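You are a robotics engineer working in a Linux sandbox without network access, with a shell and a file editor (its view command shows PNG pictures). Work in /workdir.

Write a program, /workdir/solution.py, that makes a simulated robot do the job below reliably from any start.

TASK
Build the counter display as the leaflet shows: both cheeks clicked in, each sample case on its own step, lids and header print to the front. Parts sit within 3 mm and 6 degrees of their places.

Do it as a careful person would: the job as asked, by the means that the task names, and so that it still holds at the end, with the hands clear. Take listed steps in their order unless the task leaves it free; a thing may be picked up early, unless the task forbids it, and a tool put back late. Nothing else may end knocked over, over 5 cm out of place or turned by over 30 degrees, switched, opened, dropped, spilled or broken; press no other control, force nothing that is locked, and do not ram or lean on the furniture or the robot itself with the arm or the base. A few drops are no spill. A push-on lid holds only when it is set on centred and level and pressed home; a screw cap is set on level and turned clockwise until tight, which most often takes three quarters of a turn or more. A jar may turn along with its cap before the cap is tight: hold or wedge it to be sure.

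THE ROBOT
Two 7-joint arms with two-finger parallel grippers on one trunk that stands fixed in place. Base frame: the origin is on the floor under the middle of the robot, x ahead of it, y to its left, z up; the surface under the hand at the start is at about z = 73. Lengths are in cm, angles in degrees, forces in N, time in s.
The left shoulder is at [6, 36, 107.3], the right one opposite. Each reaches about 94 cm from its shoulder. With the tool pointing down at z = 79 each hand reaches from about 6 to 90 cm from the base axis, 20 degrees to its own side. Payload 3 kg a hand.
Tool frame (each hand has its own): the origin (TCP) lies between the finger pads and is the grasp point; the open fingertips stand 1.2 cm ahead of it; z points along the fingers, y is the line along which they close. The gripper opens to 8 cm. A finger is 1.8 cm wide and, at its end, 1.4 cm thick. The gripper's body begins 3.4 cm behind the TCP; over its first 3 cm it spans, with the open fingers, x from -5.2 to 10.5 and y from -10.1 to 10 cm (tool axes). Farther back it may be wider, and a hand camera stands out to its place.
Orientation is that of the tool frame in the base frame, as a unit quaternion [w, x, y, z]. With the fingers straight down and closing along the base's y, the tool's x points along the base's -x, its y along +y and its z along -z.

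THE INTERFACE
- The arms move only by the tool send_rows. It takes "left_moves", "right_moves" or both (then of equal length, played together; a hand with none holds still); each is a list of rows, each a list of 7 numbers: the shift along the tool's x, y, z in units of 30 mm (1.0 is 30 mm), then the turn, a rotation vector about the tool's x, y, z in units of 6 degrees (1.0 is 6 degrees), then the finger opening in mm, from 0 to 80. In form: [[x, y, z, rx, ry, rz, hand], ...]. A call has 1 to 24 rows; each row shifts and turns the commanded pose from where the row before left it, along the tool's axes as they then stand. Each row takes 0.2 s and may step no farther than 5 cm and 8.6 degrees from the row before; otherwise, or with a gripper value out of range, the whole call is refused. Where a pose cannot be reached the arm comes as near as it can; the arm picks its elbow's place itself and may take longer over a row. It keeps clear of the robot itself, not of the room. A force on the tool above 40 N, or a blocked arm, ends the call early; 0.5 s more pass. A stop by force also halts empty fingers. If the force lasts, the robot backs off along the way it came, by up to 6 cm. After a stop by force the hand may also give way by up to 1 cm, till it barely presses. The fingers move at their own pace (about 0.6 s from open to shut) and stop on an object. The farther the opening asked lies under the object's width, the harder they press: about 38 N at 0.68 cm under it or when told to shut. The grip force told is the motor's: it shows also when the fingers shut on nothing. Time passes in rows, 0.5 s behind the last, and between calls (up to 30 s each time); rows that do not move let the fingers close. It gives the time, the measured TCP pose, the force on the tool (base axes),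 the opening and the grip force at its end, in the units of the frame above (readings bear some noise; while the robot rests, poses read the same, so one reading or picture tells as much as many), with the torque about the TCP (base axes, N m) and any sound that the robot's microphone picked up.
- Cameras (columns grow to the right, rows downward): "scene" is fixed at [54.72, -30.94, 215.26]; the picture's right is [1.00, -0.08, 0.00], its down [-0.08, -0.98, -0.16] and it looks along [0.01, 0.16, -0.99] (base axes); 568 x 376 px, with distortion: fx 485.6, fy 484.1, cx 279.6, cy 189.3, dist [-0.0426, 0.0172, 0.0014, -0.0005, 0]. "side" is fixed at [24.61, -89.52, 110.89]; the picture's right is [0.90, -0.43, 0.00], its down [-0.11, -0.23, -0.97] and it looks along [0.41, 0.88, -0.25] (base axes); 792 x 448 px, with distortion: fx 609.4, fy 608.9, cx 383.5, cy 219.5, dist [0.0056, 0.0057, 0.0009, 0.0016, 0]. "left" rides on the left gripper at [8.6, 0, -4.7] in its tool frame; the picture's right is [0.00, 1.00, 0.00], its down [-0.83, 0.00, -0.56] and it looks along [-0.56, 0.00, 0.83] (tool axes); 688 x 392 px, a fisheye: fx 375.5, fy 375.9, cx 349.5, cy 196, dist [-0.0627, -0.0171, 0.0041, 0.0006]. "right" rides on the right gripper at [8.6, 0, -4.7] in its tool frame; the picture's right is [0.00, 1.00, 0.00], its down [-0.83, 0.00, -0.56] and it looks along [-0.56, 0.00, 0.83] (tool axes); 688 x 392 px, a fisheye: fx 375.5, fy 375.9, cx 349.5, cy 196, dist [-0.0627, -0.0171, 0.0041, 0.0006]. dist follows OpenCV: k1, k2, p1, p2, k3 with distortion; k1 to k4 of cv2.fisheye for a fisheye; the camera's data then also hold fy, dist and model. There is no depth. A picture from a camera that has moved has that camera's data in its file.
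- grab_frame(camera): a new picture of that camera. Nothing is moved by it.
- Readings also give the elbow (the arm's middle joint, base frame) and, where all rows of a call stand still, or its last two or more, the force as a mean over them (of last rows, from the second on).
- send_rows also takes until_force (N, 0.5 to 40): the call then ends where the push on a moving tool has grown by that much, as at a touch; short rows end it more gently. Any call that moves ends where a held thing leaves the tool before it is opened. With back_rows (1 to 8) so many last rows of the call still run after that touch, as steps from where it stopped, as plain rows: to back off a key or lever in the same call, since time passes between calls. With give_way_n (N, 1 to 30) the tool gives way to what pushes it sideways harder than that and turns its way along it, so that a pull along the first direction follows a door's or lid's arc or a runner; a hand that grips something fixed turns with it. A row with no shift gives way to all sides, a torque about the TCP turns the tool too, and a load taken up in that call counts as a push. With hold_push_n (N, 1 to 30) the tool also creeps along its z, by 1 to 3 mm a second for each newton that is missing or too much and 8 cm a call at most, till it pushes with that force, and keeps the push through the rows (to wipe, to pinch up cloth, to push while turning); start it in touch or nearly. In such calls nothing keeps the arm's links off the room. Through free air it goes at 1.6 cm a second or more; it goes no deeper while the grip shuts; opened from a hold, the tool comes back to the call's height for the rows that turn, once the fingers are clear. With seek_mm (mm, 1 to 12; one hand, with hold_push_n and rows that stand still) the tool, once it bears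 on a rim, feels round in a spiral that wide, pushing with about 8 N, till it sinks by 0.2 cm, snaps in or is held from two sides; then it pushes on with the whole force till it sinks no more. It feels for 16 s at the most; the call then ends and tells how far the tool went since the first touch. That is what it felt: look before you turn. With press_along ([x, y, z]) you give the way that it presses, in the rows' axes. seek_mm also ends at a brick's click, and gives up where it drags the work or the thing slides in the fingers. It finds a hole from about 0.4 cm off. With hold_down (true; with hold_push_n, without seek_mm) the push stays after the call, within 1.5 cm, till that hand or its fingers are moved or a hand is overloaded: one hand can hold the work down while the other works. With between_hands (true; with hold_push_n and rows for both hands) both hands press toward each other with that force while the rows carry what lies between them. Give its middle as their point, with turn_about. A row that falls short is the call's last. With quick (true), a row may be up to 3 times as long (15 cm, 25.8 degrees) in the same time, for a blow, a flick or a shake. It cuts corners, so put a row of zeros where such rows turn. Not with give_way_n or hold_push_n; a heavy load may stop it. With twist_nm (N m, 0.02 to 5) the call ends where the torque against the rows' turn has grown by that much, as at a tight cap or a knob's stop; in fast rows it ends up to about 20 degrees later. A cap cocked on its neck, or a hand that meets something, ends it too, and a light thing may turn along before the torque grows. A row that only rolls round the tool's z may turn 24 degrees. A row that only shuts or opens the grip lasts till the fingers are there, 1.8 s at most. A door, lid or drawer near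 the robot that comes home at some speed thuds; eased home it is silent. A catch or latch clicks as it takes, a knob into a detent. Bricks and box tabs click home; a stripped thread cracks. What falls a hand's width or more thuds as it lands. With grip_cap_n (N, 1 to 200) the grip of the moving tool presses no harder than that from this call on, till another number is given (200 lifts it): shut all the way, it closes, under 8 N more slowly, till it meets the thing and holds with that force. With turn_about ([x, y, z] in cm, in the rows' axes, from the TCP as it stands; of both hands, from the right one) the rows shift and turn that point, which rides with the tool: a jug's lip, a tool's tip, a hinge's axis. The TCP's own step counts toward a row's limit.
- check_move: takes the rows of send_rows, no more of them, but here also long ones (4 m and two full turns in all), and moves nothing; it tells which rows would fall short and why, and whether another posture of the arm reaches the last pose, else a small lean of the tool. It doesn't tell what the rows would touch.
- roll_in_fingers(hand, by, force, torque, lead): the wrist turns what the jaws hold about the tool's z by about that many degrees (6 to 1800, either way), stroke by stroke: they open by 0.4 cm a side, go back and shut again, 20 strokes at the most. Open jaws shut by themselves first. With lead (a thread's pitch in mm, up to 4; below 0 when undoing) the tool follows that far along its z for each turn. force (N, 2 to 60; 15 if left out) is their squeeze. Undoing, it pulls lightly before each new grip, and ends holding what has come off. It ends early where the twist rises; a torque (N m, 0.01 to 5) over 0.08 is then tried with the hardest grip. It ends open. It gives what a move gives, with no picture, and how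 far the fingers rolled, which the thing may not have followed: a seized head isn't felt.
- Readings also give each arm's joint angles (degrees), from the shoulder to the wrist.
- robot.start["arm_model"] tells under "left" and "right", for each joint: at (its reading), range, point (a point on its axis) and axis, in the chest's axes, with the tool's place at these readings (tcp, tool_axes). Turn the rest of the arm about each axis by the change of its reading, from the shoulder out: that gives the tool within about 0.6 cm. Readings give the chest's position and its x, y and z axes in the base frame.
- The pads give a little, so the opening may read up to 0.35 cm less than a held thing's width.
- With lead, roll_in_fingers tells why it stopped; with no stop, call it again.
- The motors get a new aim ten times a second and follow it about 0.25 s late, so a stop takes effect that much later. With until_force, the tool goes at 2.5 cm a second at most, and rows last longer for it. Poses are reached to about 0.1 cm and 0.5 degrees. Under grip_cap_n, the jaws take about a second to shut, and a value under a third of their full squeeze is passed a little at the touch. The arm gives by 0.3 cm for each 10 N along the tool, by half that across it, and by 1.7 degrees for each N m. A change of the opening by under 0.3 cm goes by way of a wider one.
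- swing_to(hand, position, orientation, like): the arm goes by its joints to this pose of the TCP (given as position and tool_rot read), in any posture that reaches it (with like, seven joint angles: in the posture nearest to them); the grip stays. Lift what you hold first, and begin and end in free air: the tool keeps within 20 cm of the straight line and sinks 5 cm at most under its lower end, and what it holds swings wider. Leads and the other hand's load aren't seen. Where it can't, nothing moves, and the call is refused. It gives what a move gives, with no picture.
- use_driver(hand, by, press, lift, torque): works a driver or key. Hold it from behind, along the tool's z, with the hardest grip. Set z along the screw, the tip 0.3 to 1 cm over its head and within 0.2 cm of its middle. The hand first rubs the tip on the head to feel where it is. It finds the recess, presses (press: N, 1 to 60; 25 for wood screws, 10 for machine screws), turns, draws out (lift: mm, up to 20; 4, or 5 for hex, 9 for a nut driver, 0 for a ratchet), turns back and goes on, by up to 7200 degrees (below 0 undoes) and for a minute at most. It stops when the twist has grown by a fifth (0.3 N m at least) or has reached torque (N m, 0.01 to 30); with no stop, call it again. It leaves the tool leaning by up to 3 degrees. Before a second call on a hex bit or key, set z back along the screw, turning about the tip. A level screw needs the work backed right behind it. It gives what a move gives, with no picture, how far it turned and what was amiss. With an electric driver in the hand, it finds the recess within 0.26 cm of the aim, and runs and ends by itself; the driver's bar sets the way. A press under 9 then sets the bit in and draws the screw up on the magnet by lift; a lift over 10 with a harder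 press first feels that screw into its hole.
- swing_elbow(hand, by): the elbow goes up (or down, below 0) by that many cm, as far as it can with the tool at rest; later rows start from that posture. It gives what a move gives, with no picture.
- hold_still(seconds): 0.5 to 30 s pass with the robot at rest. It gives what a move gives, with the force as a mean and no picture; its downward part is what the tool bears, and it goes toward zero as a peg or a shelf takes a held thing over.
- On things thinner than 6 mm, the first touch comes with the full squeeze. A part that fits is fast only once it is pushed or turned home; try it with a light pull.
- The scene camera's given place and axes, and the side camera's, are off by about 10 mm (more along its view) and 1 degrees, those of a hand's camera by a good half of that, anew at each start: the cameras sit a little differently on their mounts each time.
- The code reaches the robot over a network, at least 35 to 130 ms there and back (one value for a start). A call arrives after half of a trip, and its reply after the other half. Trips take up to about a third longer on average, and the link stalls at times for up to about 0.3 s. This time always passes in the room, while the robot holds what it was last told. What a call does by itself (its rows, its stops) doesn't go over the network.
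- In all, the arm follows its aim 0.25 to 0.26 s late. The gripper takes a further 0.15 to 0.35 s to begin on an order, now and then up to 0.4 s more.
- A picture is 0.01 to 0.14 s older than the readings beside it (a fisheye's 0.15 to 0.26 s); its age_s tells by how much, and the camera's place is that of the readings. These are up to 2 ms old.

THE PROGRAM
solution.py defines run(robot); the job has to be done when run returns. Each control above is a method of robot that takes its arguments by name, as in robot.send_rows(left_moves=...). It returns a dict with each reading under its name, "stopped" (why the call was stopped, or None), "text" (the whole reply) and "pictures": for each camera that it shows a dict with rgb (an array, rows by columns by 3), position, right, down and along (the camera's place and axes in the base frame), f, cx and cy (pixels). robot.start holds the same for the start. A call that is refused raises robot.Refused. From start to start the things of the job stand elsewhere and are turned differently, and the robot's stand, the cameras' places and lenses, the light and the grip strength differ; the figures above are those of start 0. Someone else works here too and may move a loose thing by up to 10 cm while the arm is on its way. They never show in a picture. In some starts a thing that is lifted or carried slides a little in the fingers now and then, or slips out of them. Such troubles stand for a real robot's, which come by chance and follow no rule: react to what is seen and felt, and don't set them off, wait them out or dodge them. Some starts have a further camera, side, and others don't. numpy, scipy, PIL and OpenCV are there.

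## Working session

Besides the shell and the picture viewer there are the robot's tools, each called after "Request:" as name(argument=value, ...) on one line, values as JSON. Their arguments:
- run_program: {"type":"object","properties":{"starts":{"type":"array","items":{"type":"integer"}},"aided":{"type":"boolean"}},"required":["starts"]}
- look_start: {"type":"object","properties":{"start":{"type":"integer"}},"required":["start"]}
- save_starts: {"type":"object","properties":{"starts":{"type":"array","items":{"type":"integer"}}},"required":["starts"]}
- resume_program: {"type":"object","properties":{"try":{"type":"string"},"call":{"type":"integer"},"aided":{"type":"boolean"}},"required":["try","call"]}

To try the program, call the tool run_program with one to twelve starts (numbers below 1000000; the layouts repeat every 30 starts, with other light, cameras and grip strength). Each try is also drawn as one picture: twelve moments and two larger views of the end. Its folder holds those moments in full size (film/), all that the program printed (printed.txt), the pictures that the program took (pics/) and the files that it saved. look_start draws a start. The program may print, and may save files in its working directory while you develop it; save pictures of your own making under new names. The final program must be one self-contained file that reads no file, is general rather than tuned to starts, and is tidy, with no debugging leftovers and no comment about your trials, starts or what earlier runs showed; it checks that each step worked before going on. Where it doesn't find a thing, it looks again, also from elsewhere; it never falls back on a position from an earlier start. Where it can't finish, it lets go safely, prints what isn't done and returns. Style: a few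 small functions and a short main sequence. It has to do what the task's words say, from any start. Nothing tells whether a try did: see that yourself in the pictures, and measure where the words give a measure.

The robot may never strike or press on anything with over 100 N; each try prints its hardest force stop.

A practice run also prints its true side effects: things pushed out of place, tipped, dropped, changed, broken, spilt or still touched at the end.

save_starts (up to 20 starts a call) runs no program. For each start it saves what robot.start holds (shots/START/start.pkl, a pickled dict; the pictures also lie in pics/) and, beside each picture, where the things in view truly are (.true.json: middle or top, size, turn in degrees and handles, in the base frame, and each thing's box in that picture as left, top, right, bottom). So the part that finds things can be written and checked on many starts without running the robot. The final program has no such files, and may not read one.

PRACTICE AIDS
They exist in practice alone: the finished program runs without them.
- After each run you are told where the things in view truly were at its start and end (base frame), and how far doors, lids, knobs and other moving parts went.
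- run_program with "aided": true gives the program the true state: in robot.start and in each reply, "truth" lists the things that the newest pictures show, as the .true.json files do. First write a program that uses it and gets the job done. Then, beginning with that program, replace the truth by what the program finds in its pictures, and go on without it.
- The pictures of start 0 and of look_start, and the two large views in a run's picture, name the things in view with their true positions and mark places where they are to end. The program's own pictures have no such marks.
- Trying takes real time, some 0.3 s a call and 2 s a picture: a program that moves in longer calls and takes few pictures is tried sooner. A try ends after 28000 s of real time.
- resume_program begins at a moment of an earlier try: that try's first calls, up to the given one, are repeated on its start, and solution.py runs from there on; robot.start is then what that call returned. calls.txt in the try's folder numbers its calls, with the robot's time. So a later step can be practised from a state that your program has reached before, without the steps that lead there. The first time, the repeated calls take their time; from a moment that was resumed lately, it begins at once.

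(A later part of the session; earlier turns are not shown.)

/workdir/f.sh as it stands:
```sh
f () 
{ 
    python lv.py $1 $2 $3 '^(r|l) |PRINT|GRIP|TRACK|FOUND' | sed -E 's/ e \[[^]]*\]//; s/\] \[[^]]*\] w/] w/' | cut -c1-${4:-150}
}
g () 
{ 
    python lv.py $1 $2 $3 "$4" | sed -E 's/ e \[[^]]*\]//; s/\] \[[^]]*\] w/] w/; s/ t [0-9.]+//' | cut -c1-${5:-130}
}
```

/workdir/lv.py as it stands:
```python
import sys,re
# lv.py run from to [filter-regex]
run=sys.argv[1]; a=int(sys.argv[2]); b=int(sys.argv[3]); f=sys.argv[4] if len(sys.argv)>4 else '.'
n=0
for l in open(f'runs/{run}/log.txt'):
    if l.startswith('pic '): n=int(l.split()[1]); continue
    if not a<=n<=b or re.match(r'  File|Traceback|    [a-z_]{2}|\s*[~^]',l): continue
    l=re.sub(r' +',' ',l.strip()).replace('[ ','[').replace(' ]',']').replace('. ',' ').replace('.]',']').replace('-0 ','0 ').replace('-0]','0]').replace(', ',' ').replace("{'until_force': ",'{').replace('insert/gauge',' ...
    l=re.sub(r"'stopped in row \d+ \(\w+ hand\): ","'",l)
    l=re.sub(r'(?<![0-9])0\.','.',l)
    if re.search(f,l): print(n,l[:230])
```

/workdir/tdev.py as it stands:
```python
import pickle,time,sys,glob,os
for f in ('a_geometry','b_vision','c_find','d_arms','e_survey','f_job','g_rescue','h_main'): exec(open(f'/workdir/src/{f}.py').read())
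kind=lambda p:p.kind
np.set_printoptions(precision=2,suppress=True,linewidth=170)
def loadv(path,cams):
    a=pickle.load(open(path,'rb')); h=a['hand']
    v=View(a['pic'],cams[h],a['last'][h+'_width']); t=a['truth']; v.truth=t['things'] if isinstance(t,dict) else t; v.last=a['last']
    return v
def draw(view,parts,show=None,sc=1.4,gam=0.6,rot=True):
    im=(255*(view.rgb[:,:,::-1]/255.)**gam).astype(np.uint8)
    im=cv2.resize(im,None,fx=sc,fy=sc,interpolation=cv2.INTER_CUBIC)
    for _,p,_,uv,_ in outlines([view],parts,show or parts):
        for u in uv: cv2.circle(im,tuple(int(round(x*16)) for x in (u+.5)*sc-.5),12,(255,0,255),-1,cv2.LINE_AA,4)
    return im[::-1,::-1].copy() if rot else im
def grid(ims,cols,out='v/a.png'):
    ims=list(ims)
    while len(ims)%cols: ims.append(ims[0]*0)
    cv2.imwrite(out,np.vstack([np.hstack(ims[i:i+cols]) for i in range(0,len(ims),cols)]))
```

Request:
run_program(starts=[1068,1069,1072,1074,1075,1077,1079,1082,1083,1085])

```text
start 1068: the program ran to its end; ended at 774 s after 530 calls; force stops 0; side effects: none; picture: runs/031_start1068/film.png
truly, at the start (base frame, cm): display lip middle [43.3, 28.0, 76.1], turned -90.0 degrees; display lip middle [47.9, 28.0, 76.1], turned -90.0 degrees; display lip middle [52.5, 28.0, 76.1], turned -90.0 degrees; display lip middle [57.1, 28.0, 76.1], turned -90.0 degrees; display lip middle [61.7, 28.0, 76.1], turned -90.0 degrees; black sample case middle [55.5, -27.5, 78.2], turned -88.0 degrees; red sample case middle [68.8, -30.7, 78.2], turned -81.0 degrees; yellow sample case middle [49.4, -27.2, 78.2], turned -88.0 degrees; green sample case middle [60.1, -29.5, 78.2], turned 85.0 degrees; blue sample case middle [43.3, -27.9, 78.2], turned -88.0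 degrees; header card middle [67.1, 28.0, 81.8], turned -90.0 degrees; left cheek middle [56.8, 14.8, 82.0], turned -90.0 degrees; right cheek middle [56.8, -13.8, 82.0], turned -90.0 degrees; stepped display foot middle [57.8, 0.5, 79.1], turned -90.0 degrees; display kit board middle [55.8, 0.5, 74.8], turned -90.0 degrees; leaflet middle [88.3, -4.4, 86.3], turned -100.0 degrees
truly, at the end (base frame, cm): display lip middle [63.6, 0.8, 85.9], turned -91.0 degrees; display lip middle [59.7, 0.8, 83.9], turned -90.0 degrees; display lip middle [55.7, 0.8, 81.9], turned -90.0 degrees; display lip middle [51.7, 0.8, 79.9], turned -91.0 degrees; display lip middle [47.7, 0.9, 77.9], turned -90.0 degrees; black sample case middle [49.7, 0.8, 80.0], turned -91.0 degrees; red sample case middle [53.8, 0.7, 82.0], turned -90.0 degrees; yellow sample case middle [57.7, 0.9, 84.0], turned -90.0 degrees; green sample case middle [61.6, 0.7, 86.0], turned -91.0 degrees; blue sample case middle [65.7, 0.6, 88.0], turned -91.0 degrees; header card middle [67.7, 0.7, 91.6], turned -91.0 degrees; left cheek middle [57.8, 7.6, 82.6], turned -91.0 degrees; right cheek middle [57.7, -6.0, 82.6], turned -90.0 degrees; reject base with a missing corner middle [27.0, 71.0, 86.1], turned 98.0 degrees
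t 770.5 pics 92 cpu 68 MB 296 | pic 92

start 1069: the program ran to its end; ended at 828 s after 551 calls; force stops 0; side effects: none; picture: runs/031_start1069/film.png
truly, at the start (base frame, cm): display lip middle [48.3, 18.0, 76.1], turned -90.0 degrees; display lip middle [52.9, 18.0, 76.1], turned -90.0 degrees; display lip middle [57.5, 18.0, 76.1], turned -90.0 degrees; display lip middle [62.1, 18.0, 76.1], turned -90.0 degrees; display lip middle [66.7, 18.0, 76.1], turned -90.0 degrees; black sample case middle [60.5, -37.5, 78.2], turned -88.0 degrees; red sample case middle [72.7, -37.8, 78.2], turned -92.0 degrees; yellow sample case middle [54.4, -37.2, 78.2], turned -88.0 degrees; green sample case middle [66.6, -37.4, 78.2], turned -92.0 degrees; blue sample case middle [48.3, -37.9, 78.2], turned -88.0 degrees; header card middle [72.1, 18.0, 81.8], turned -90.0 degrees; left cheek middle [61.8, 4.8, 82.0], turned -90.0 degrees; right cheek middle [61.8, -23.8, 82.0], turned -90.0 degrees; stepped display foot middle [62.8, -9.5, 79.1], turned -90.0 degrees; display kit board middle [60.8, -9.5, 74.8], turned -90.0 degrees
truly, at the end (base frame, cm): display lip middle [68.5, -9.3, 85.9], turned -90.0 degrees; display lip middle [64.5, -9.3, 83.9], turned -90.0 degrees; display lip middle [60.5, -9.3, 81.9], turned -90.0 degrees; display lip middle [56.5, -9.4, 79.9], turned -90.0 degrees; display lip middle [52.5, -9.4, 77.9], turned -90.0 degrees; black sample case middle [54.6, -9.4, 80.0], turned -90.0 degrees; red sample case middle [58.6, -9.3, 82.0], turned -90.0 degrees; yellow sample case middle [62.7, -9.2, 84.0], turned -90.0 degrees; green sample case middle [66.5, -9.3, 86.0], turned -89.0 degrees; blue sample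 case middle [70.6, -9.5, 88.0], turned -91.0 degrees; header card middle [72.5, -9.3, 91.6], turned -90.0 degrees; left cheek middle [62.5, -2.6, 82.6], turned -90.0 degrees; right cheek middle [62.5, -16.2, 82.6], turned -90.0 degrees
t 824.7 pics 94 cpu 73 MB 303 | pic 94

start 1072: the program ran to its end; ended at 1202 s after 748 calls; force stops 0; side effects: none; picture: runs/031_start1072/film.png
truly, at the start (base frame, cm): display lip middle [48.3, 33.0, 76.1], turned -90.0 degrees; display lip middle [52.9, 33.0, 76.1], turned -90.0 degrees; display lip middle [57.5, 33.0, 76.1], turned -90.0 degrees; display lip middle [62.1, 33.0, 76.1], turned -90.0 degrees; display lip middle [66.7, 33.0, 76.1], turned -90.0 degrees; black sample case middle [60.5, -22.5, 78.2], turned -88.0 degrees; red sample case middle [72.4, -20.9, 78.2], turned 79.0 degrees; yellow sample case middle [54.4, -22.2, 78.2], turned -88.0 degrees; green sample case middle [65.1, -26.3, 78.2], turned 92.0 degrees; blue sample case middle [48.3, -22.9, 78.2], turned -88.0 degrees; header card middle [72.1, 33.0, 81.8], turned -90.0 degrees; left cheek middle [61.8, 19.8, 82.0], turned -90.0 degrees; right cheek middle [61.8, -8.8, 82.0], turned -90.0 degrees; stepped display foot middle [62.8, 5.5, 79.1], turned -90.0 degrees; display kit board middle [60.8, 5.5, 74.8], turned -90.0 degrees; leaflet middle [94.0, 8.6, 86.3], turned -101.0 degrees
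truly, at the end (base frame, cm): display lip middle [69.6, 5.6, 85.9], turned 89.0 degrees; display lip middle [65.5, 5.7, 83.9], turned -92.0 degrees; display lip middle [61.6, 5.8, 81.9], turned -91.0 degrees; display lip middle [57.5, 5.9, 79.9], turned -91.0 degrees; display lip middle [53.6, 6.0, 77.9], turned -91.0 degrees; black sample case middle [55.6, 5.9, 80.0], turned -91.0 degrees; red sample case middle [59.5, 5.7, 82.0], turned -92.0 degrees; yellow sample case middle [63.6, 5.7, 84.0], turned -91.0 degrees; green sample case middle [67.6, 5.6, 86.0], turned -92.0 degrees; blue sample case middle [71.5, 5.4, 88.0], turned -92.0 degrees; header card middle [73.5, 5.5, 91.6], turned -91.0 degrees; left cheek middle [63.7, 12.5, 82.6], turned -91.0 degrees; right cheek middle [63.4, -1.1, 82.6], turned -91.0 degrees
the white lip slipped out of the left hand | pic 55
the fingers find no room at the white lip | pic 69
t 1199.0 pics 133 cpu 191 MB 311 | pic 133

start 1074: the program ran to its end; ended at 812 s after 565 calls; force stops 0; side effects: none; picture: runs/031_start1074/film.png
truly, at the start (base frame, cm): display lip middle [48.3, 23.0, 76.1], turned -90.0 degrees; display lip middle [52.9, 23.0, 76.1], turned -90.0 degrees; display lip middle [57.5, 23.0, 76.1], turned -90.0 degrees; display lip middle [62.1, 23.0, 76.1], turned -90.0 degrees; display lip middle [66.7, 23.0, 76.1], turned -90.0 degrees; black sample case middle [60.5, -32.5, 78.2], turned -88.0 degrees; red sample case middle [72.7, -32.8, 78.2], turned -92.0 degrees; yellow sample case middle [55.5, -31.7, 78.2], turned -87.0 degrees; green sample case middle [66.6, -32.4, 78.2], turned -92.0 degrees; blue sample case middle [48.3, -32.9, 78.2], turned -88.0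 degrees; header card middle [72.1, 23.0, 81.8], turned -90.0 degrees; left cheek middle [61.8, 9.8, 82.0], turned -90.0 degrees; right cheek middle [61.8, -18.8, 82.0], turned -90.0 degrees; stepped display foot middle [62.8, -4.5, 79.1], turned -90.0 degrees; display kit board middle [60.8, -4.5, 74.8], turned -90.0 degrees; leaflet middle [91.0, -8.1, 86.3], turned -95.0 degrees
truly, at the end (base frame, cm): display lip middle [68.7, -4.1, 85.9], turned -91.0 degrees; display lip middle [64.7, -4.2, 83.9], turned -90.0 degrees; display lip middle [60.7, -4.1, 81.9], turned -90.0 degrees; display lip middle [56.7, -4.1, 79.9], turned -90.0 degrees; display lip middle [52.7, -4.0, 77.9], turned -90.0 degrees; black sample case middle [54.8, -4.1, 80.0], turned -90.0 degrees; red sample case middle [58.8, -4.1, 82.0], turned -90.0 degrees; yellow sample case middle [62.8, -4.1, 84.0], turned -90.0 degrees; green sample case middle [66.7, -4.0, 86.0], turned -91.0 degrees; blue sample case middle [70.6, -4.2, 88.0], turned -91.0 degrees; header card middle [72.7, -4.1, 91.6], turned -90.0 degrees; left cheek middle [62.8, 2.7, 82.6], turned -91.0 degrees; right cheek middle [62.6, -10.9, 82.6], turned -91.0 degrees
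t 809.1 pics 94 cpu 73 MB 304 | pic 94

start 1075: the program ran to its end; ended at 2085 s after 1126 calls; force stops 1, the hardest at 40 N; side effects: none; picture: runs/031_start1075/film.png
truly, at the start (base frame, cm): display lip middle [48.3, 28.0, 76.1], turned -90.0 degrees; display lip middle [52.9, 28.0, 76.1], turned -90.0 degrees; display lip middle [57.5, 28.0, 76.1], turned -90.0 degrees; display lip middle [62.1, 28.0, 76.1], turned -90.0 degrees; display lip middle [66.7, 28.0, 76.1], turned -90.0 degrees; black sample case middle [60.5, -27.5, 78.2], turned -88.0 degrees; red sample case middle [72.7, -27.9, 78.2], turned -92.0 degrees; yellow sample case middle [54.4, -27.2, 78.2], turned -88.0 degrees; green sample case middle [66.6, -27.4, 78.2], turned -92.0 degrees; blue sample case middle [48.3, -27.9, 78.2], turned -88.0 degrees; header card middle [72.1, 28.0, 81.8], turned -90.0 degrees; left cheek middle [61.8, 14.8, 82.0], turned -90.0 degrees; right cheek middle [61.8, -13.8, 82.0], turned -90.0 degrees; stepped display foot middle [62.8, 0.5, 79.1], turned -90.0 degrees; display kit board middle [60.8, 0.5, 74.8], turned -90.0 degrees
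truly, at the end (base frame, cm): display lip middle [69.0, 0.8, 85.9], turned -90.0 degrees; display lip middle [65.0, 0.8, 83.9], turned -90.0 degrees; display lip middle [61.0, 0.9, 81.9], turned -90.0 degrees; display lip middle [57.0, 0.9, 79.9], turned -90.0 degrees; display lip middle [53.0, 0.9, 77.9], turned -90.0 degrees; black sample case middle [55.2, 0.9, 80.0], turned -90.0 degrees; red sample case middle [59.1, 0.8, 82.0], turned -90.0 degrees; yellow sample case middle [63.1, 0.7, 84.0], turned -90.0 degrees; green sample case middle [67.2, 0.9, 86.0], turned -90.0 degrees; blue sample case middle [71.1, 0.7, 88.0], turned -90.0 degrees; header card middle [73.0, 0.8, 91.6], turned -90.0 degrees; left cheek middle [63.1, 7.6, 82.6], turned -90.0 degrees; right cheek middle [63.0, -6.0, 82.6], turned -90.0 degrees
the red case slipped out of the right hand | pic 66
the red case lies where the fingers cannot get at it | pic 74
the red case was not found | pic 87
the fingers find no room at the red case | pic 93
the fingers find no room at the red case | pic 107
the red case was not found | pic 120
the red case was not found | pic 125
the red case was not found | pic 130
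the fingers missed the red case | pic 144
the red case was not found | pic 157
the fingers find no room at the red case | pic 163
the green case does not go in | pic 201
t 2082.3 pics 222 cpu 610 MB 315 | pic 222

start 1077: the program ran to its end; ended at 863 s after 615 calls; force stops 0; side effects: none; picture: runs/031_start1077/film.png
truly, at the start (base frame, cm): display lip middle [53.3, 18.0, 76.1], turned -90.0 degrees; display lip middle [57.9, 18.0, 76.1], turned -90.0 degrees; display lip middle [62.5, 18.0, 76.1], turned -90.0 degrees; display lip middle [67.1, 18.0, 76.1], turned -90.0 degrees; display lip middle [71.7, 18.0, 76.1], turned -90.0 degrees; black sample case middle [65.5, -37.5, 78.2], turned -88.0 degrees; red sample case middle [77.7, -37.8, 78.2], turned -92.0 degrees; yellow sample case middle [59.4, -37.2, 78.2], turned -88.0 degrees; green sample case middle [71.6, -37.4, 78.2], turned -92.0 degrees; blue sample case middle [53.3, -37.9, 78.2], turned -88.0 degrees; header card middle [77.1, 18.0, 81.8], turned -90.0 degrees; left cheek middle [66.8, 4.8, 82.0], turned -90.0 degrees; right cheek middle [66.8, -23.8, 82.0], turned -90.0 degrees; stepped display foot middle [67.8, -9.5, 79.1], turned -90.0 degrees; display kit board middle [65.8, -9.5, 74.8], turned -90.0 degrees
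truly, at the end (base frame, cm): display lip middle [73.5, -9.1, 85.9], turned -90.0 degrees; display lip middle [69.5, -9.1, 83.9], turned -90.0 degrees; display lip middle [65.5, -9.1, 81.9], turned -90.0 degrees; display lip middle [61.5, -9.2, 79.9], turned -90.0 degrees; display lip middle [57.5, -9.2, 77.9], turned -90.0 degrees; black sample case middle [59.5, -9.1, 80.0], turned -90.0 degrees; red sample case middle [63.5, -9.2, 82.0], turned -89.0 degrees; yellow sample case middle [67.7, -9.2, 84.0], turned -90.0 degrees; green sample case middle [71.4, -9.1, 86.0], turned -91.0 degrees; blue sample case middle [75.5, -9.3, 88.0], turned -90.0 degrees; header card middle [77.5, -9.1, 91.6], turned -90.0 degrees; left cheek middle [67.6, -2.4, 82.6], turned -90.0 degrees; right cheek middle [67.6, -16.0, 82.6], turned -90.0 degrees; reject base with a missing corner middle [37.0, 61.0, 86.1], turned 98.0 degrees; ribbed case lid middle [22.0, 64.0, 86.4], turned -7.0 degrees; card case middle [22.0, 64.0, 86.1], turned -7.0 degrees
t 860.5 pics 100 cpu 79 MB 297 | pic 100

start 1079: the program ran to its end; ended at 848 s after 588 calls; force stops 0; side effects: none; picture: runs/031_start1079/film.png
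truly, at the start (base frame, cm): display lip middle [53.3, 28.0, 76.1], turned -90.0 degrees; display lip middle [57.9, 28.0, 76.1], turned -90.0 degrees; display lip middle [62.5, 28.0, 76.1], turned -90.0 degrees; display lip middle [67.1, 28.0, 76.1], turned -90.0 degrees; display lip middle [71.7, 28.0, 76.1], turned -90.0 degrees; black sample case middle [65.5, -27.5, 78.2], turned -88.0 degrees; red sample case middle [77.7, -27.8, 78.2], turned -92.0 degrees; yellow sample case middle [59.4, -27.2, 78.2], turned -88.0 degrees; green sample case middle [72.5, -31.0, 78.2], turned 92.0 degrees; blue sample case middle [53.9, -29.1, 78.2], turned -89.0 degrees; header card middle [77.1, 28.0, 81.8], turned -90.0 degrees; left cheek middle [66.8, 14.8, 82.0], turned -90.0 degrees; right cheek middle [66.8, -13.8, 82.0], turned -90.0 degrees; stepped display foot middle [67.8, 0.5, 79.1], turned -90.0 degrees; display kit board middle [65.8, 0.5, 74.8], turned -90.0 degrees; leaflet middle [97.7, -1.1, 86.3], turned -83.0 degrees
truly, at the end (base frame, cm): display lip middle [73.7, 0.7, 85.9], turned -90.0 degrees; display lip middle [69.7, 0.7, 83.9], turned -90.0 degrees; display lip middle [65.7, 0.6, 81.9], turned -90.0 degrees; display lip middle [61.7, 0.7, 79.9], turned -90.0 degrees; display lip middle [57.7, 0.7, 77.9], turned -90.0 degrees; black sample case middle [59.9, 0.9, 80.0], turned -90.0 degrees; red sample case middle [63.7, 0.7, 82.0], turned -90.0 degrees; yellow sample case middle [67.7, 0.7, 84.0], turned -90.0 degrees; green sample case middle [71.7, 0.6, 86.0], turned -90.0 degrees; blue sample case middle [75.7, 0.7, 88.0], turned -91.0 degrees; header card middle [77.7, 0.6, 91.6], turned -90.0 degrees; left cheek middle [67.8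, 7.4, 82.6], turned -90.0 degrees; right cheek middle [67.7, -6.2, 82.6], turned -90.0 degrees; reject base with a missing corner middle [37.0, 71.0, 86.1], turned 98.0 degrees
the fingers met something at the white lip | pic 31
t 844.9 pics 100 cpu 94 MB 305 | pic 100

start 1082: the program ran to its end; ended at 867 s after 622 calls; force stops 0; side effects: none; picture: runs/031_start1082/film.png
truly, at the start (base frame, cm): display lip middle [48.3, 33.0, 76.1], turned -90.0 degrees; display lip middle [52.9, 33.0, 76.1], turned -90.0 degrees; display lip middle [57.5, 33.0, 76.1], turned -90.0 degrees; display lip middle [62.1, 33.0, 76.1], turned -90.0 degrees; display lip middle [66.7, 33.0, 76.1], turned -90.0 degrees; black sample case middle [60.5, -22.5, 78.2], turned -88.0 degrees; red sample case middle [72.7, -22.9, 78.2], turned -92.0 degrees; yellow sample case middle [54.4, -22.2, 78.2], turned -88.0 degrees; green sample case middle [66.6, -22.4, 78.2], turned -92.0 degrees; blue sample case middle [46.9, -20.9, 78.2], turned -53.0 degrees; header card middle [72.1, 33.0, 81.8], turned -90.0 degrees; left cheek middle [61.8, 19.8, 82.0], turned -90.0 degrees; right cheek middle [61.8, -8.8, 82.0], turned -90.0 degrees; stepped display foot middle [62.8, 5.5, 79.1], turned -90.0 degrees
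truly, at the end (base frame, cm): display lip middle [68.4, 5.8, 85.9], turned -90.0 degrees; display lip middle [64.4, 5.8, 83.9], turned -90.0 degrees; display lip middle [60.4, 5.7, 81.9], turned -90.0 degrees; display lip middle [56.4, 5.8, 79.9], turned -90.0 degrees; display lip middle [52.4, 5.7, 77.9], turned -90.0 degrees; black sample case middle [54.5, 5.8, 80.0], turned -91.0 degrees; red sample case middle [58.5, 5.8, 82.0], turned -90.0 degrees; yellow sample case middle [62.5, 5.7, 84.0], turned -90.0 degrees; green sample case middle [66.4, 5.6, 86.0], turned -89.0 degrees; blue sample case middle [70.4, 5.7, 88.0], turned -90.0 degrees; header card middle [72.4, 5.8, 91.6], turned -90.0 degrees; left cheek middle [62.5, 12.5, 82.6], turned -90.0 degrees; right cheek middle [62.4, -1.1, 82.6], turned -90.0 degrees; reject base with a missing corner middle [32.0, 76.0, 86.1], turned 98.0 degrees
t 863.1 pics 100 cpu 77 MB 298 | pic 100

start 1083: the program ran to its end; ended at 779 s after 557 calls; force stops 0; side effects: none; picture: runs/031_start1083/film.png
truly, at the start (base frame, cm): display lip middle [53.3, 18.0, 76.1], turned -90.0 degrees; display lip middle [57.9, 18.0, 76.1], turned -90.0 degrees; display lip middle [62.5, 18.0, 76.1], turned -90.0 degrees; display lip middle [67.1, 18.0, 76.1], turned -90.0 degrees; display lip middle [71.7, 18.0, 76.1], turned -90.0 degrees; black sample case middle [65.5, -37.5, 78.2], turned -88.0 degrees; red sample case middle [77.7, -37.8, 78.2], turned -92.0 degrees; yellow sample case middle [59.4, -37.2, 78.2], turned -88.0 degrees; green sample case middle [71.6, -37.4, 78.2], turned -92.0 degrees; blue sample case middle [53.3, -37.9, 78.2], turned -88.0 degrees; header card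 middle [77.1, 18.0, 81.8], turned -90.0 degrees; left cheek middle [66.8, 4.8, 82.0], turned -90.0 degrees; right cheek middle [66.8, -23.8, 82.0], turned -90.0 degrees; stepped display foot middle [67.8, -9.5, 79.1], turned -90.0 degrees
truly, at the end (base frame, cm): display lip middle [73.5, -9.2, 85.9], turned -90.0 degrees; display lip middle [69.5, -9.1, 83.9], turned -90.0 degrees; display lip middle [65.4, -9.1, 81.9], turned -90.0 degrees; display lip middle [61.5, -9.1, 79.9], turned -90.0 degrees; display lip middle [57.5, -9.0, 77.9], turned -90.0 degrees; black sample case middle [59.5, -9.0, 80.0], turned -90.0 degrees; red sample case middle [63.5, -9.0, 82.0], turned -91.0 degrees; yellow sample case middle [67.6, -9.1, 84.0], turned -90.0 degrees; green sample case middle [71.5, -9.1, 86.0], turned -91.0 degrees; blue sample case middle [75.5, -9.3, 88.0], turned -90.0 degrees; header card middle [77.5, -9.2, 91.6], turned -90.0 degrees; left cheek middle [67.6, -2.4, 82.6], turned -91.0 degrees; right cheek middle [67.5, -16.0, 82.6], turned -91.0 degrees; reject base with a missing corner middle [37.0, 61.0, 86.1], turned 98.0 degrees
t 776.7 pics 94 cpu 72 MB 311 | pic 94

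start 1085: the program ran to its end; ended at 868 s after 612 calls; force stops 0; side effects: none; picture: runs/031_start1085/film.png
truly, at the start (base frame, cm): display lip middle [53.3, 23.0, 76.1], turned -90.0 degrees; display lip middle [57.9, 23.0, 76.1], turned -90.0 degrees; display lip middle [62.5, 23.0, 76.1], turned -90.0 degrees; display lip middle [67.1, 23.0, 76.1], turned -90.0 degrees; display lip middle [71.7, 23.0, 76.1], turned -90.0 degrees; black sample case middle [65.5, -32.5, 78.2], turned -88.0 degrees; red sample case middle [77.7, -32.9, 78.2], turned -92.0 degrees; yellow sample case middle [59.4, -32.2, 78.2], turned -88.0 degrees; green sample case middle [71.6, -32.4, 78.2], turned -92.0 degrees; blue sample case middle [53.3, -32.9, 78.2], turned -88.0 degrees; header card middle [77.1, 23.0, 81.8], turned -90.0 degrees; left cheek middle [66.8, 9.8, 82.0], turned -90.0 degrees; right cheek middle [66.8, -18.8, 82.0], turned -90.0 degrees; stepped display foot middle [67.8, -4.5, 79.1], turned -90.0 degrees; display kit board middle [65.8, -4.5, 74.8], turned -90.0 degrees
truly, at the end (base frame, cm): display lip middle [73.3, -4.4, 85.9], turned -90.0 degrees; display lip middle [69.3, -4.4, 83.9], turned -90.0 degrees; display lip middle [65.3, -4.5, 81.9], turned -90.0 degrees; display lip middle [61.3, -4.4, 79.9], turned -90.0 degrees; display lip middle [57.3, -4.5, 77.9], turned -90.0 degrees; black sample case middle [59.4, -4.5, 80.0], turned -90.0 degrees; red sample case middle [63.4, -4.4, 82.0], turned -91.0 degrees; yellow sample case middle [67.3, -4.4, 84.0], turned -90.0 degrees; green sample case middle [71.4, -4.5, 86.0], turned -90.0 degrees; blue sample case middle [75.3, -4.4, 88.0], turned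 -90.0 degrees; header card middle [77.3, -4.4, 91.6], turned -90.0 degrees; left cheek middle [67.3, 2.3, 82.6], turned -90.0 degrees; right cheek middle [67.4, -11.3, 82.6], turned -90.0 degrees; reject base with a missing corner middle [37.0, 66.0, 86.1], turned 98.0 degrees
the fingers met something at the white lip | pic 33
t 864.7 pics 104 cpu 82 MB 302 | pic 104
```

View /workdir/runs/031_start1075/film.png

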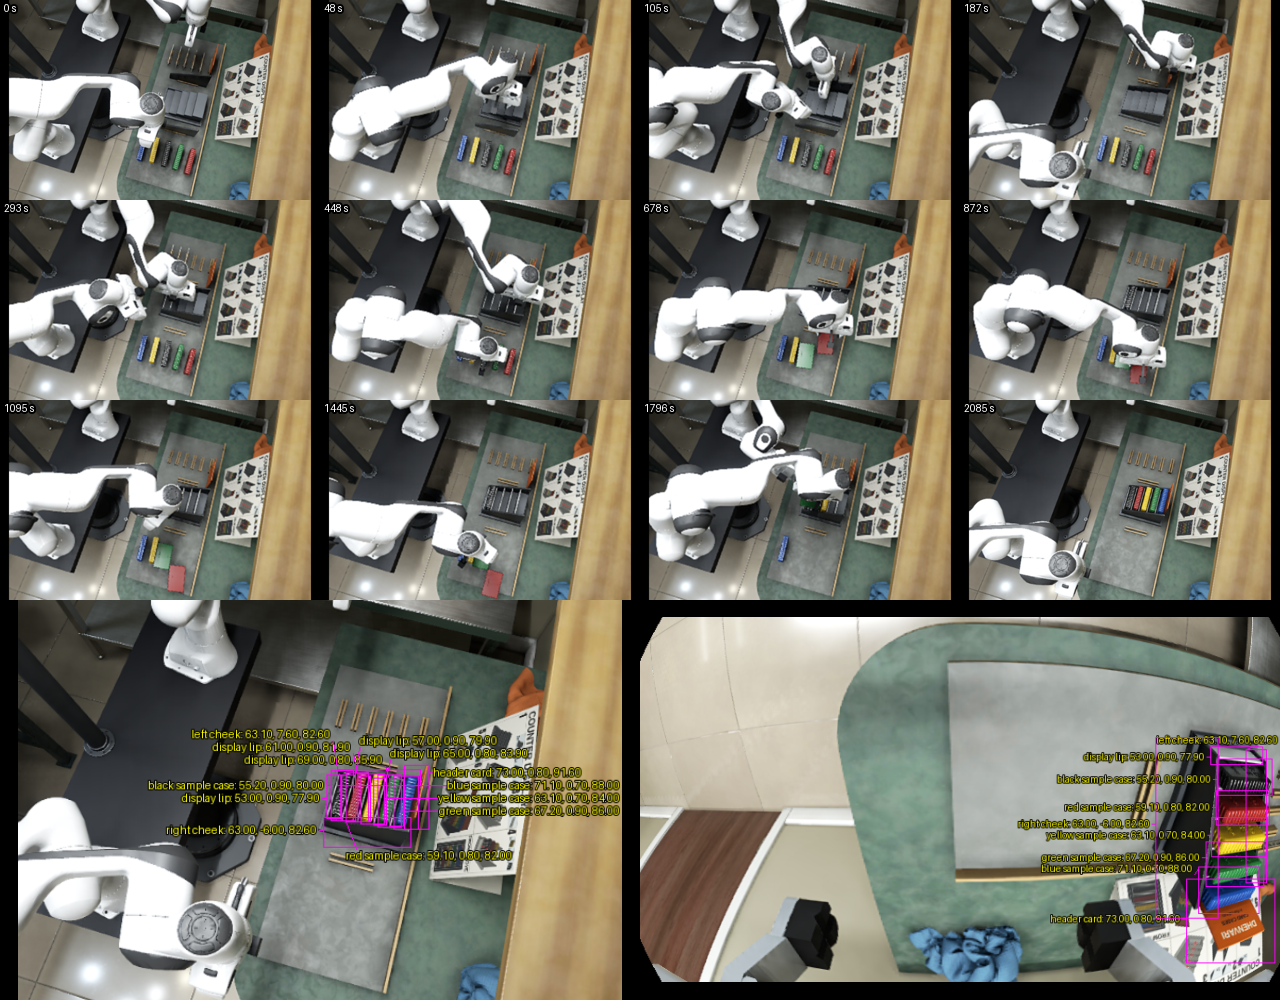

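```bash
cd /workdir; cp src/* old/src031/; . ./f.sh; g 031_start1079 29 38 '^(r|l) .*(pick|make_room)|PRINT|GRIP|TRACK|WANT' 150 | head -50; echo; g 031_start1085 32 34 '^(r|l) |PRINT|GRIP|TRACK|WANT' 150 | head -20
```

```text
29 TRACK make_room/pick header moved [.21 0 0 0 -1.08 -1.21] err None sup .90
29 l make_room/pick 1 [77.31 27.97 91.14] F [.3 -.1 .1] w 3.99
29 l make_room/pick 9 {4} [77.27 28.01 86.85] F [.1 .8 .1] w 3.99
29 l make_room/pick 4 [77.28 28.01 86.85] F [-.3 .1 -.4] w .29
29 l make_room 1 [77.26 27.99 86.93] F [-1.3 .1 -1.0] w .29
29 l make_room 8 [77.17 20.09 87.09] F [2.2 -.1 -.2] w .29
29 l make_room 2 {3} [77.18 20.15 86.86] F [-.1 -.2 .8] w .29 ['touch']
29 l make_room 4 [77.09 20.17 86.89] F [.3 -.6 .0] w 2.94
29 l make_room 3 [77.16 20.22 92.3] F [-.1 .2 -.2] w 2.94
29 l make_room/read_face 12 [70.47 20.08 100.29] F [-.1 .1 -.1] w 7.98
30 TRACK make_room/read_face header moved [.1 .09 -.01 0 -1 -.38] err None sup .88
30 WANT white lip [3.95 27.52 0 0 0 .04]
30 GRIP white lip left [0 1.25 2.8] tips 1.60 lean 0 cpu .0
30 l make_room/pick 13 [71.67 29.18 91.13] F [.2 -.1 -.6] w 2.18
30 l make_room/pick 3 [71.76 29.32 80.55] F [-1.0 .2 .7] w 2.18
31 TRACK make_room/pick white lip moved [-.01 0 0 0 -.01 0] err None sup .80
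31 l make_room/pick 1 [71.72 29.39 79.89] F [.6 1.4 .0] w 2.18
31 l make_room/pick 6 {4} [71.7 29.31 78.13] F [-.4 .9 1.0] w 2.18 ['touch']
31 PRINT the fingers met something at the white lip
33 TRACK look_again foot moved [.01 .03 0 0 0 -.09] err None sup .96
38 WANT white lip [3.95 27.53 .01 0 0 -.06]
38 GRIP white lip left [0 0 2.87] tips 1.60 lean 5 cpu .0
38 l make_room/pick 2 [71.68 28.04 92.62] F [-.6 -.2 -.7] w 2.21
38 l make_room/pick 4 [71.82 28.1 80.52] F [-.1 -1.0 -.3] w 2.21

32 TRACK make_room/read_face header moved [.01 0 0 0 .14 .71] err None sup .85
32 WANT white lip [3.85 27.49 .01 0 0 .01]
32 GRIP white lip left [0 1.25 2.8] tips 1.60 lean 0 cpu .1
32 l make_room/pick 13 [71.65 24.26 88.01] F [-.9 .2 -.3] w 2.24
32 l make_room/pick 2 [71.72 24.12 80.61] F [.4 -.6 .2] w 2.24
33 TRACK make_room/pick white lip moved [.03 0 0 0 .01 .06] err None sup .75
33 l make_room/pick 1 [71.74 24.26 80.08] F [.4 .0 -.8] w 2.24
33 l make_room/pick 7 {4} [71.68 24.25 77.75] F [.0 .2 .0] w 2.24 ['touch']
33 PRINT the fingers met something at the white lip
33 l look_again 4 [71.69 24.24 77.79] F [-.3 .3 1.1] w 3.34
33 l look_again 3 [71.67 24.29 82.78] F [1.0 .5 -.6] w 3.34
33 r look_again 4 [44.86 -41.99 110.07] F [.7 -.1 -.9] w 3.28
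33 r look_again 3 [44.81 -41.87 115.05] F [.1 .1 -.1] w 3.28
33 l look_again 2 [71.6 24.22 87.32] F [-1.0 .3 -.3] w 7.95
33 l look_again 18 [55.44 -12.65 99.64] F [-.1 .3 .2] w 7.95
34 l look_again 15 [45.04 42.01 110] F [.6 -1.0 .7] w 7.95
34 r look_again 13 [55.5 3.48 99.46] F [.2 .2 .2] w 8.02
```

```bash
cd /workdir && . ./f.sh; grep -H -B1 "PRINT the fingers met" runs/0{2,3}*/log.txt | grep -v PRINT | sed -E 's/ e \[[^]]*\]//' | cut -c1-170; g 031_start1085 35 41 '^l .*(pick|make_room)|PRINT|GRIP|TRACK|WANT|FOUND' 150 | head -20; for r in 031_start1079 031_start1085; do grep -E "TRACK.*header" runs/$r/log.txt | cut -c1-120; done; grep -n "stopped\|40 N\|force on" runs/031_start1075/log.txt | cut -c1-260
```

```text
runs/020_start7/log.txt-    r pick 10 {'until_force': 4} [ 57.24 -36.28  83.51] F [0.7, -0.7, -1.0] [0.03, 0.02, 0.0] w 3.32 t 882.6 ['stopped in row 5 (right hand): touc
--
runs/025_start116/log.txt-    l make_room/pick 7 {'until_force': 4} [71.96 20.4  80.7 ] F [0.0, -0.1, -0.1] [-0.04, -0.04, 0.02] w 2.15 t 218.2 ['stopped in row 2 (left h
--
runs/025_start116/log.txt-    l make_room/pick 7 {'until_force': 4} [72.03 20.53 80.66] F [-0.3, 0.6, 1.2] [-0.03, -0.02, -0.02] w 2.24 t 279.0 ['stopped in row 2 (left h
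--
runs/029_start1005/log.txt-    l pick 7 {'until_force': 4} [50.44 -3.61 84.17] F [-0.4, 0.0, 1.0] [-0.02, 0.02, 0.01] w 2.71 t 1614.5 ['stopped in row 4 (left hand): touc
--
runs/029_start1005/log.txt-    l pick 6 {'until_force': 4} [50.44 -3.72 84.17] F [-0.3, -0.8, 1.4] [-0.04, 0.0, 0.01] w 2.22 t 1671.7 ['stopped in row 2 (left hand): touc
--
runs/029_start1005/log.txt-    l pick 6 {'until_force': 4} [50.54 -3.59 84.19] F [0.3, -1.1, 1.8] [0.01, 0.03, -0.03] w 2.73 t 1733.6 ['stopped in row 3 (left hand): touc
--
runs/029_start1005/log.txt-    l pick 7 {'until_force': 4} [50.54 -3.51 84.18] F [-0.7, 0.4, 1.0] [-0.01, 0.0, 0.01] w 2.2 t 1792.1 ['stopped in row 3 (left hand): touch'
--
runs/029_start1005/log.txt-    l pick 7 {'until_force': 4} [50.45 -3.64 84.2 ] F [0.8, -0.5, 1.0] [-0.02, 0.01, 0.0] w 2.71 t 1861.9 ['stopped in row 3 (left hand): touch
--
runs/029_start1016/log.txt-    l make_room/pick 8 {'until_force': 4} [72.11 19.13 80.73] F [-0.1, 1.1, -0.8] [-0.02, -0.03, -0.03] w 2.16 t 248.7 ['stopped in row 3 (left
--
runs/029_start1027/log.txt-    r pick 7 {'until_force': 4} [70.74 -9.54 84.45] F [-2.1, 1.3, 0.8] [-0.01, -0.01, 0.01] w 2.21 t 401.7 ['stopped in row 2 (right hand): tou
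--
runs/029_start1027/log.txt-    l pick 7 {'until_force': 4} [73.19 -8.1  85.09] F [0.8, 0.1, 1.4] [0.02, 0.0, -0.01] w 2.23 t 546.8 ['stopped in row 2 (left hand): touch']
--
runs/029_start1027/log.txt-    l pick 7 {'until_force': 4} [73.28 -8.   85.09] F [-0.1, -0.2, 0.8] [0.03, 0.02, 0.02] w 2.26 t 606.3 ['stopped in row 2 (left hand): touch
--
runs/029_start1027/log.txt-    l pick 6 {'until_force': 4} [73.37 -9.24 85.16] F [-0.1, 0.5, 0.3] [-0.04, 0.02, 0.01] w 2.16 t 663.4 ['stopped in row 3 (left hand): touch
--
runs/029_start1027/log.txt-    l pick 6 {'until_force': 4} [73.45 -9.33 85.15] F [0.0, -0.7, 1.3] [-0.05, -0.02, 0.02] w 2.19 t 736.0 ['stopped in row 2 (left hand): touc
--
runs/030_start1032/log.txt-    r pick 6 {'until_force': 4} [ 67.01 -16.48  82.61] F [-0.4, 0.2, -0.9] [0.06, 0.04, 0.02] w 3.99 t 184.7 ['stopped in row 6 (right hand): t
--
runs/030_start1032/log.txt-    r pick 6 {'until_force': 4} [ 66.99 -16.38  82.64] F [0.7, 0.0, 0.2] [-0.04, -0.02, 0.01] w 4.0 t 224.3 ['stopped in row 6 (right hand): to
--
runs/030_start1032/log.txt-    r pick 8 {'until_force': 4} [ 67.79 -13.77  86.72] F [-0.4, -0.5, 0.0] [0.01, 0.02, -0.03] w 2.98 t 307.2 ['stopped in row 3 (right hand): 
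--
runs/030_start1032/log.txt-    r pick 9 {'until_force': 4} [ 67.74 -13.64  86.63] F [-0.4, -0.7, 0.5] [-0.05, -0.02, 0.01] w 3.02 t 352.0 ['stopped in row 3 (right hand):
--
runs/031_start1079/log.txt-    l make_room/pick 6 {'until_force': 4} [71.7  29.31 78.13] F [-0.4, 0.9, 1.0] [0.01, -0.01, 0.02] w 2.18 t 213.5 ['stopped in row 5 (left ha
--
runs/031_start1085/log.txt-    l make_room/pick 7 {'until_force': 4} [71.68 24.25 77.75] F [0.0, 0.2, 0.0] [-0.01, 0.03, 0.01] w 2.24 t 222.5 ['stopped in row 7 (left han
35 TRACK look_again foot moved [-.03 -.02 0 0 0 -.09] err None sup .96
40 FOUND [('white lip' .89)]
40 WANT white lip [3.89 27.42 .01 0 0 .16]
40 GRIP white lip left [0 0 2.87] tips 1.60 lean 5 cpu .0
40 l make_room/pick 2 [71.65 22.77 92.58] F [-.2 .4 .0] w 2.21
40 l make_room/pick 3 [71.64 22.95 80.65] F [1.6 -1.4 .8] w 2.21
41 TRACK make_room/pick white lip moved [-.02 0 0 0 0 -.13] err None sup .80
41 l make_room/pick 1 [71.68 22.95 80.08] F [-.5 .3 .7] w 2.21
41 l make_room/pick 6 {4} [71.73 22.83 77.03] F [.2 .5 -.1] w 2.21
41 l make_room/pick 4 [71.73 22.83 77.03] F [-.2 .1 .7] w .26
41 l make_room 1 [71.72 22.95 77.16] F [-.2 -.1 -.2] w .26
41 l make_room 4 [71.72 26.05 77.16] F [.1 .1 -1.0] w .26
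41 l make_room 2 {3} [71.75 25.99 77] F [.6 .3 .3] w .26 ['touch']
41 l make_room 4 [71.74 25.99 77] F [.4 .4 .7] w 2.25
41 l make_room 3 [71.66 26 82.56] F [-.3 -1.2 .3] w 2.25
41 WANT white lip [-.76 27.46 .01 0 0 .23]
41 GRIP white lip left [0 0 2.87] tips 1.60 lean 5 cpu .0
41 l make_room/pick 2 [71.66 25.99 88.13] F [-.4 .0 .8] w 2.25
41 l make_room/pick 2 [67.11 22.98 88.02] F [.3 -.5 -.8] w 2.25
41 l make_room/pick 2 [67.06 23.01 80.72] F [.5 .1 .6] w 2.25
TRACK make_room/pick header moved [ 0.21  0.    0.    0.   -1.08 -1.21] err None sup 0.90
TRACK make_room/read_face header moved [ 0.1   0.09 -0.01  0.   -1.   -0.38] err None sup 0.88
TRACK read_face header moved [-0.   -0.23 -0.01  0.   -0.17 -0.04] err None sup 0.85
TRACK pick header moved [ 0.04  0.   -0.    0.    0.22 -0.3 ] err None sup 0.92
TRACK insert/gauge header moved [ 0.01 -0.01  0.04 -0.24  0.05 -0.1 ] err None sup 0.92
TRACK make_room/pick header moved [-0.1  -0.01  0.    0.    0.48 -0.23] err None sup 0.93
TRACK make_room/read_face header moved [ 0.01 -0.   -0.   -0.    0.14  0.71] err None sup 0.85
TRACK read_face header moved [ 0.04 -0.37  0.    0.01  0.59 -0.36] err None sup 0.87
TRACK pick header moved [-0.2  -0.    0.    0.    0.16  0.21] err None sup 0.77
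TRACK insert/gauge header moved [ 0.02  0.08  0.12  0.56  0.01 -0.07] err None sup 0.89
149:    l insert/enter 12 {'until_force': 3} [61.95  7.61 84.05] e [ 0.34  0.01 -0.1  -0.02  0.06 -0.11] F [0.4, 0.0, -2.2] [0.0, 0.02, 0.02] w 0.8 t 114.8 ['stopped in row 10 (left hand): touch']
151:    l insert 4 {'until_force': 6} [62.51  7.65 83.05] e [ 0.01  0.04  0.68 -0.07 -0.14 -0.05] F [-0.6, -0.8, 0.1] [-0.04, 0.07, -0.03] w 0.8 t 117.6 ['stopped in row 4 (left hand): touch']
152:    l insert 10 {'until_force': 18} [62.49  7.61 82.95] e [-0.02 -0.04  1.3   0.   -0.11 -0.  ] F [0.1, 0.0, -0.7] [0.0, -0.25, -0.03] w 0.8 t 120.0 ['heard: snap', 'stopped in row 9 (left hand): touch']
193:    r insert/enter 13 {'until_force': 3} [61.93 -6.39 84.03] e [ 0.49  0.06  0.04 -0.    0.14  0.13] F [-0.1, 0.0, -2.1] [0.04, 0.06, -0.06] w 0.77 t 157.2 ['stopped in row 10 (right hand): touch']
195:    r insert 4 {'until_force': 6} [62.47 -6.43 83.04] e [ 0.03  0.03  0.76 -0.04  0.01 -0.  ] F [-0.8, -0.1, -0.2] [0.02, 0.08, 0.0] w 0.77 t 159.8 ['stopped in row 3 (right hand): touch']
196:    r insert 10 {'until_force': 18} [62.44 -6.41 82.92] e [-0.03  0.02  1.28  0.01 -0.23 -0.11] F [0.6, -0.1, 0.1] [0.08, -0.24, -0.06] w 0.77 t 162.3 ['heard: snap', 'stopped in row 10 (right hand): touch']
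223:    l make_room 2 {'until_force': 3} [72.35 20.3  86.66] e [-0.05  0.04  0.47 -0.08 -0.11 -0.06] F [-1.4, -0.4, 0.3] [0.01, 0.05, 0.06] w 0.28 t 188.6 ['stopped in row 2 (left hand): touch']
247:    l make_room 2 {'until_force': 3} [66.74 32.26 76.84] e [-0.   -0.07  0.41 -0.07  0.13 -0.09] F [-0.1, 0.0, 0.1] [0.02, 0.02, -0.05] w 0.26 t 210.1 ['stopped in row 2 (left hand): touch']
265:    l make_room 2 {'until_force': 3} [62.08 32.37 76.96] e [-0.    0.01  0.41 -0.03 -0.   -0.09] F [-0.6, 0.8, 1.0] [0.01, 0.01, 0.02] w 0.26 t 225.3 ['stopped in row 2 (left hand): touch']
300:    l insert 16 {'until_force': 10} [52.64  0.87 78.85] e [ 0.    0.08  0.63 -0.05 -0.07 -0.21] F [-0.2, 0.1, 0.9] [0.01, -0.01, -0.06] w 0.27 t 258.8 ['stopped in row 16 (left hand): touch']
344:    l insert/enter 8 {'until_force': 3} [56.52  1.25 85.52] e [-0.09 -0.1   0.04 -0.27  0.22  0.13] F [-0.3, -0.7, 0.0] [0.0, 0.0, 0.05] w 0.28 t 295.4 ['stopped in row 8 (left hand): touch']
346:    l insert 15 {'until_force': 10} [56.69  1.   80.97] e [ 0.08  0.03  0.52 -0.15 -0.08 -0.21] F [-0.5, -0.2, 0.2] [-0.03, -0.02, 0.01] w 0.28 t 301.0 ['stopped in row 15 (left hand): touch']
393:    l insert 16 {'until_force': 10} [60.62  0.64 82.68] e [ 0.05 -0.04  0.57  0.07 -0.02 -0.14] F [0.9, -0.9, 0.1] [-0.02, 0.0, 0.0] w 0.28 t 342.8 ['stopped in row 16 (left hand): touch']
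485:    l insert 16 {'until_force': 10} [68.63  0.53 86.8 ] e [ 0.03 -0.08  0.61 -0.05  0.02 -0.05] F [-0.5, 0.4, 0.4] [-0.04, 0.01, -0.03] w 0.28 t 425.9 ['stopped in row 16 (left hand): touch']
594:    r insert 2  [ 65.78 -14.54  83.41] e [-0.11 -0.13  0.03 -0.01 -0.36  0.  ] F [0.4, -0.4, -0.7] [-0.02, 0.03, 0.01] w 0.0 t 527.2 ['stopped in row 2 (right hand): the held thing left the tool']
760:    r fetch/drag 10 {'until_force': 3} [ 68.67 -18.33  79.05] e [-0.06 -0.16  1.13  0.11  0.06  0.05] F [0.5, -0.6, 1.0] [0.01, 0.01, 0.04] w 3.98 t 686.5 ['stopped in row 8 (right hand): touch']
1149:    r fetch/drag 10 {'until_force': 3} [ 68.84 -33.2   77.94] e [ 0.08  0.02  1.18 -0.02  0.18  0.2 ] F [0.2, 0.2, 0.6] [-0.01, 0.01, -0.03] w 3.94 t 1019.6 ['stopped in row 8 (right hand): touch']
1412:    r fetch/drag 10 {'until_force': 3} [ 68.73 -37.23  77.94] e [ 0.05 -0.02  1.18  0.06  0.14  0.26] F [0.2, -1.0, 1.1] [0.02, 0.0, 0.02] w 3.96 t 1234.1 ['stopped in row 8 (right hand): touch']
1482:    r fetch 11 {'until_force': 10} [ 71.33 -40.7   77.82] e [-0.03  0.01  1.37  0.17 -1.44 -0.18] F [-0.9, -1.4, 2.4] [0.02, -0.15, 0.0] w 7.95 t 1299.0 ['stopped in row 7 (right hand): touch']
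1483:    r fetch 4  [ 71.37 -40.69  77.95] e [ 0.04  0.01  0.13 -0.12  0.56 -0.16] F [0.4, -0.3, 1.8] [-0.05, 0.04, -0.01] w 0.83 t 1300.4 ['stopped in row 1 (right hand): the force on the tool passed its limit at 40 N (the readings are from after the stop)']
1569:    r fetch/drag 10 {'until_force': 3} [ 73.51 -40.3   77.93] e [ 0.04  0.02  1.24 -0.07 -0.    0.07] F [0.7, -1.0, 0.3] [-0.01, -0.02, 0.01] w 4.01 t 1379.0 ['stopped in row 8 (right hand): touch']
1889:    r fetch/drag 10 {'until_force': 3} [ 59.58 -28.44  77.95] e [ 0.07 -0.06  0.99  0.05  0.05 -0.04] F [0.3, 0.0, 0.6] [-0.03, 0.02, 0.02] w 3.98 t 1705.6 ['stopped in row 8 (right hand): touch']
1986:    l insert/set_down 20 {'until_force': 4} [66.81  6.21 94.87] e [ 0.    0.04  5.13 -0.   -0.    0.03] F [0.0, 1.5, -0.9] [0.11, -0.03, 0.08] w 2.58 t 1823.9 ['stopped in row 5 (left hand): touch']
2004:    l insert/set_down 19 {'until_force': 4} [66.8   7.18 94.26] e [ 0.03  0.09  4.53 -0.34 -0.05  0.23] F [0.9, -0.5, 0.0] [0.0, 0.02, -0.01] w 2.56 t 1838.0 ['stopped in row 6 (left hand): touch']
2021:    l insert/set_down 19 {'until_force': 4} [66.81  7.11 94.28] e [ 0.02 -0.03  4.56 -0.11 -0.41 -0.12] F [0.1, -0.2, -0.1] [0.0, -0.02, 0.01] w 2.57 t 1849.2 ['stopped in row 6 (left hand): touch']
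2040:    l insert/set_down 19 {'until_force': 4} [66.82  7.13 94.3 ] e [ 0.04  0.    4.58 -0.05  0.05  0.12] F [0.0, -0.4, -0.7] [-0.07, -0.03, 0.0] w 2.56 t 1861.9 ['stopped in row 5 (left hand): touch']
2064:    l insert/set_down 19 {'until_force': 4} [66.89  7.13 91.49] e [0.12 0.03 1.77 0.46 0.18 0.05] F [-1.1, 0.1, -0.2] [0.04, -0.03, -0.03] w 2.53 t 1890.7 ['stopped in row 15 (left hand): touch']
```

```bash
cd /workdir && export OMP_NUM_THREADS=1; python show.py 031_start1075 3 0.9 73 74 87 92 93 107 120 130 143 144 157 163
```

```text
(no output)
```

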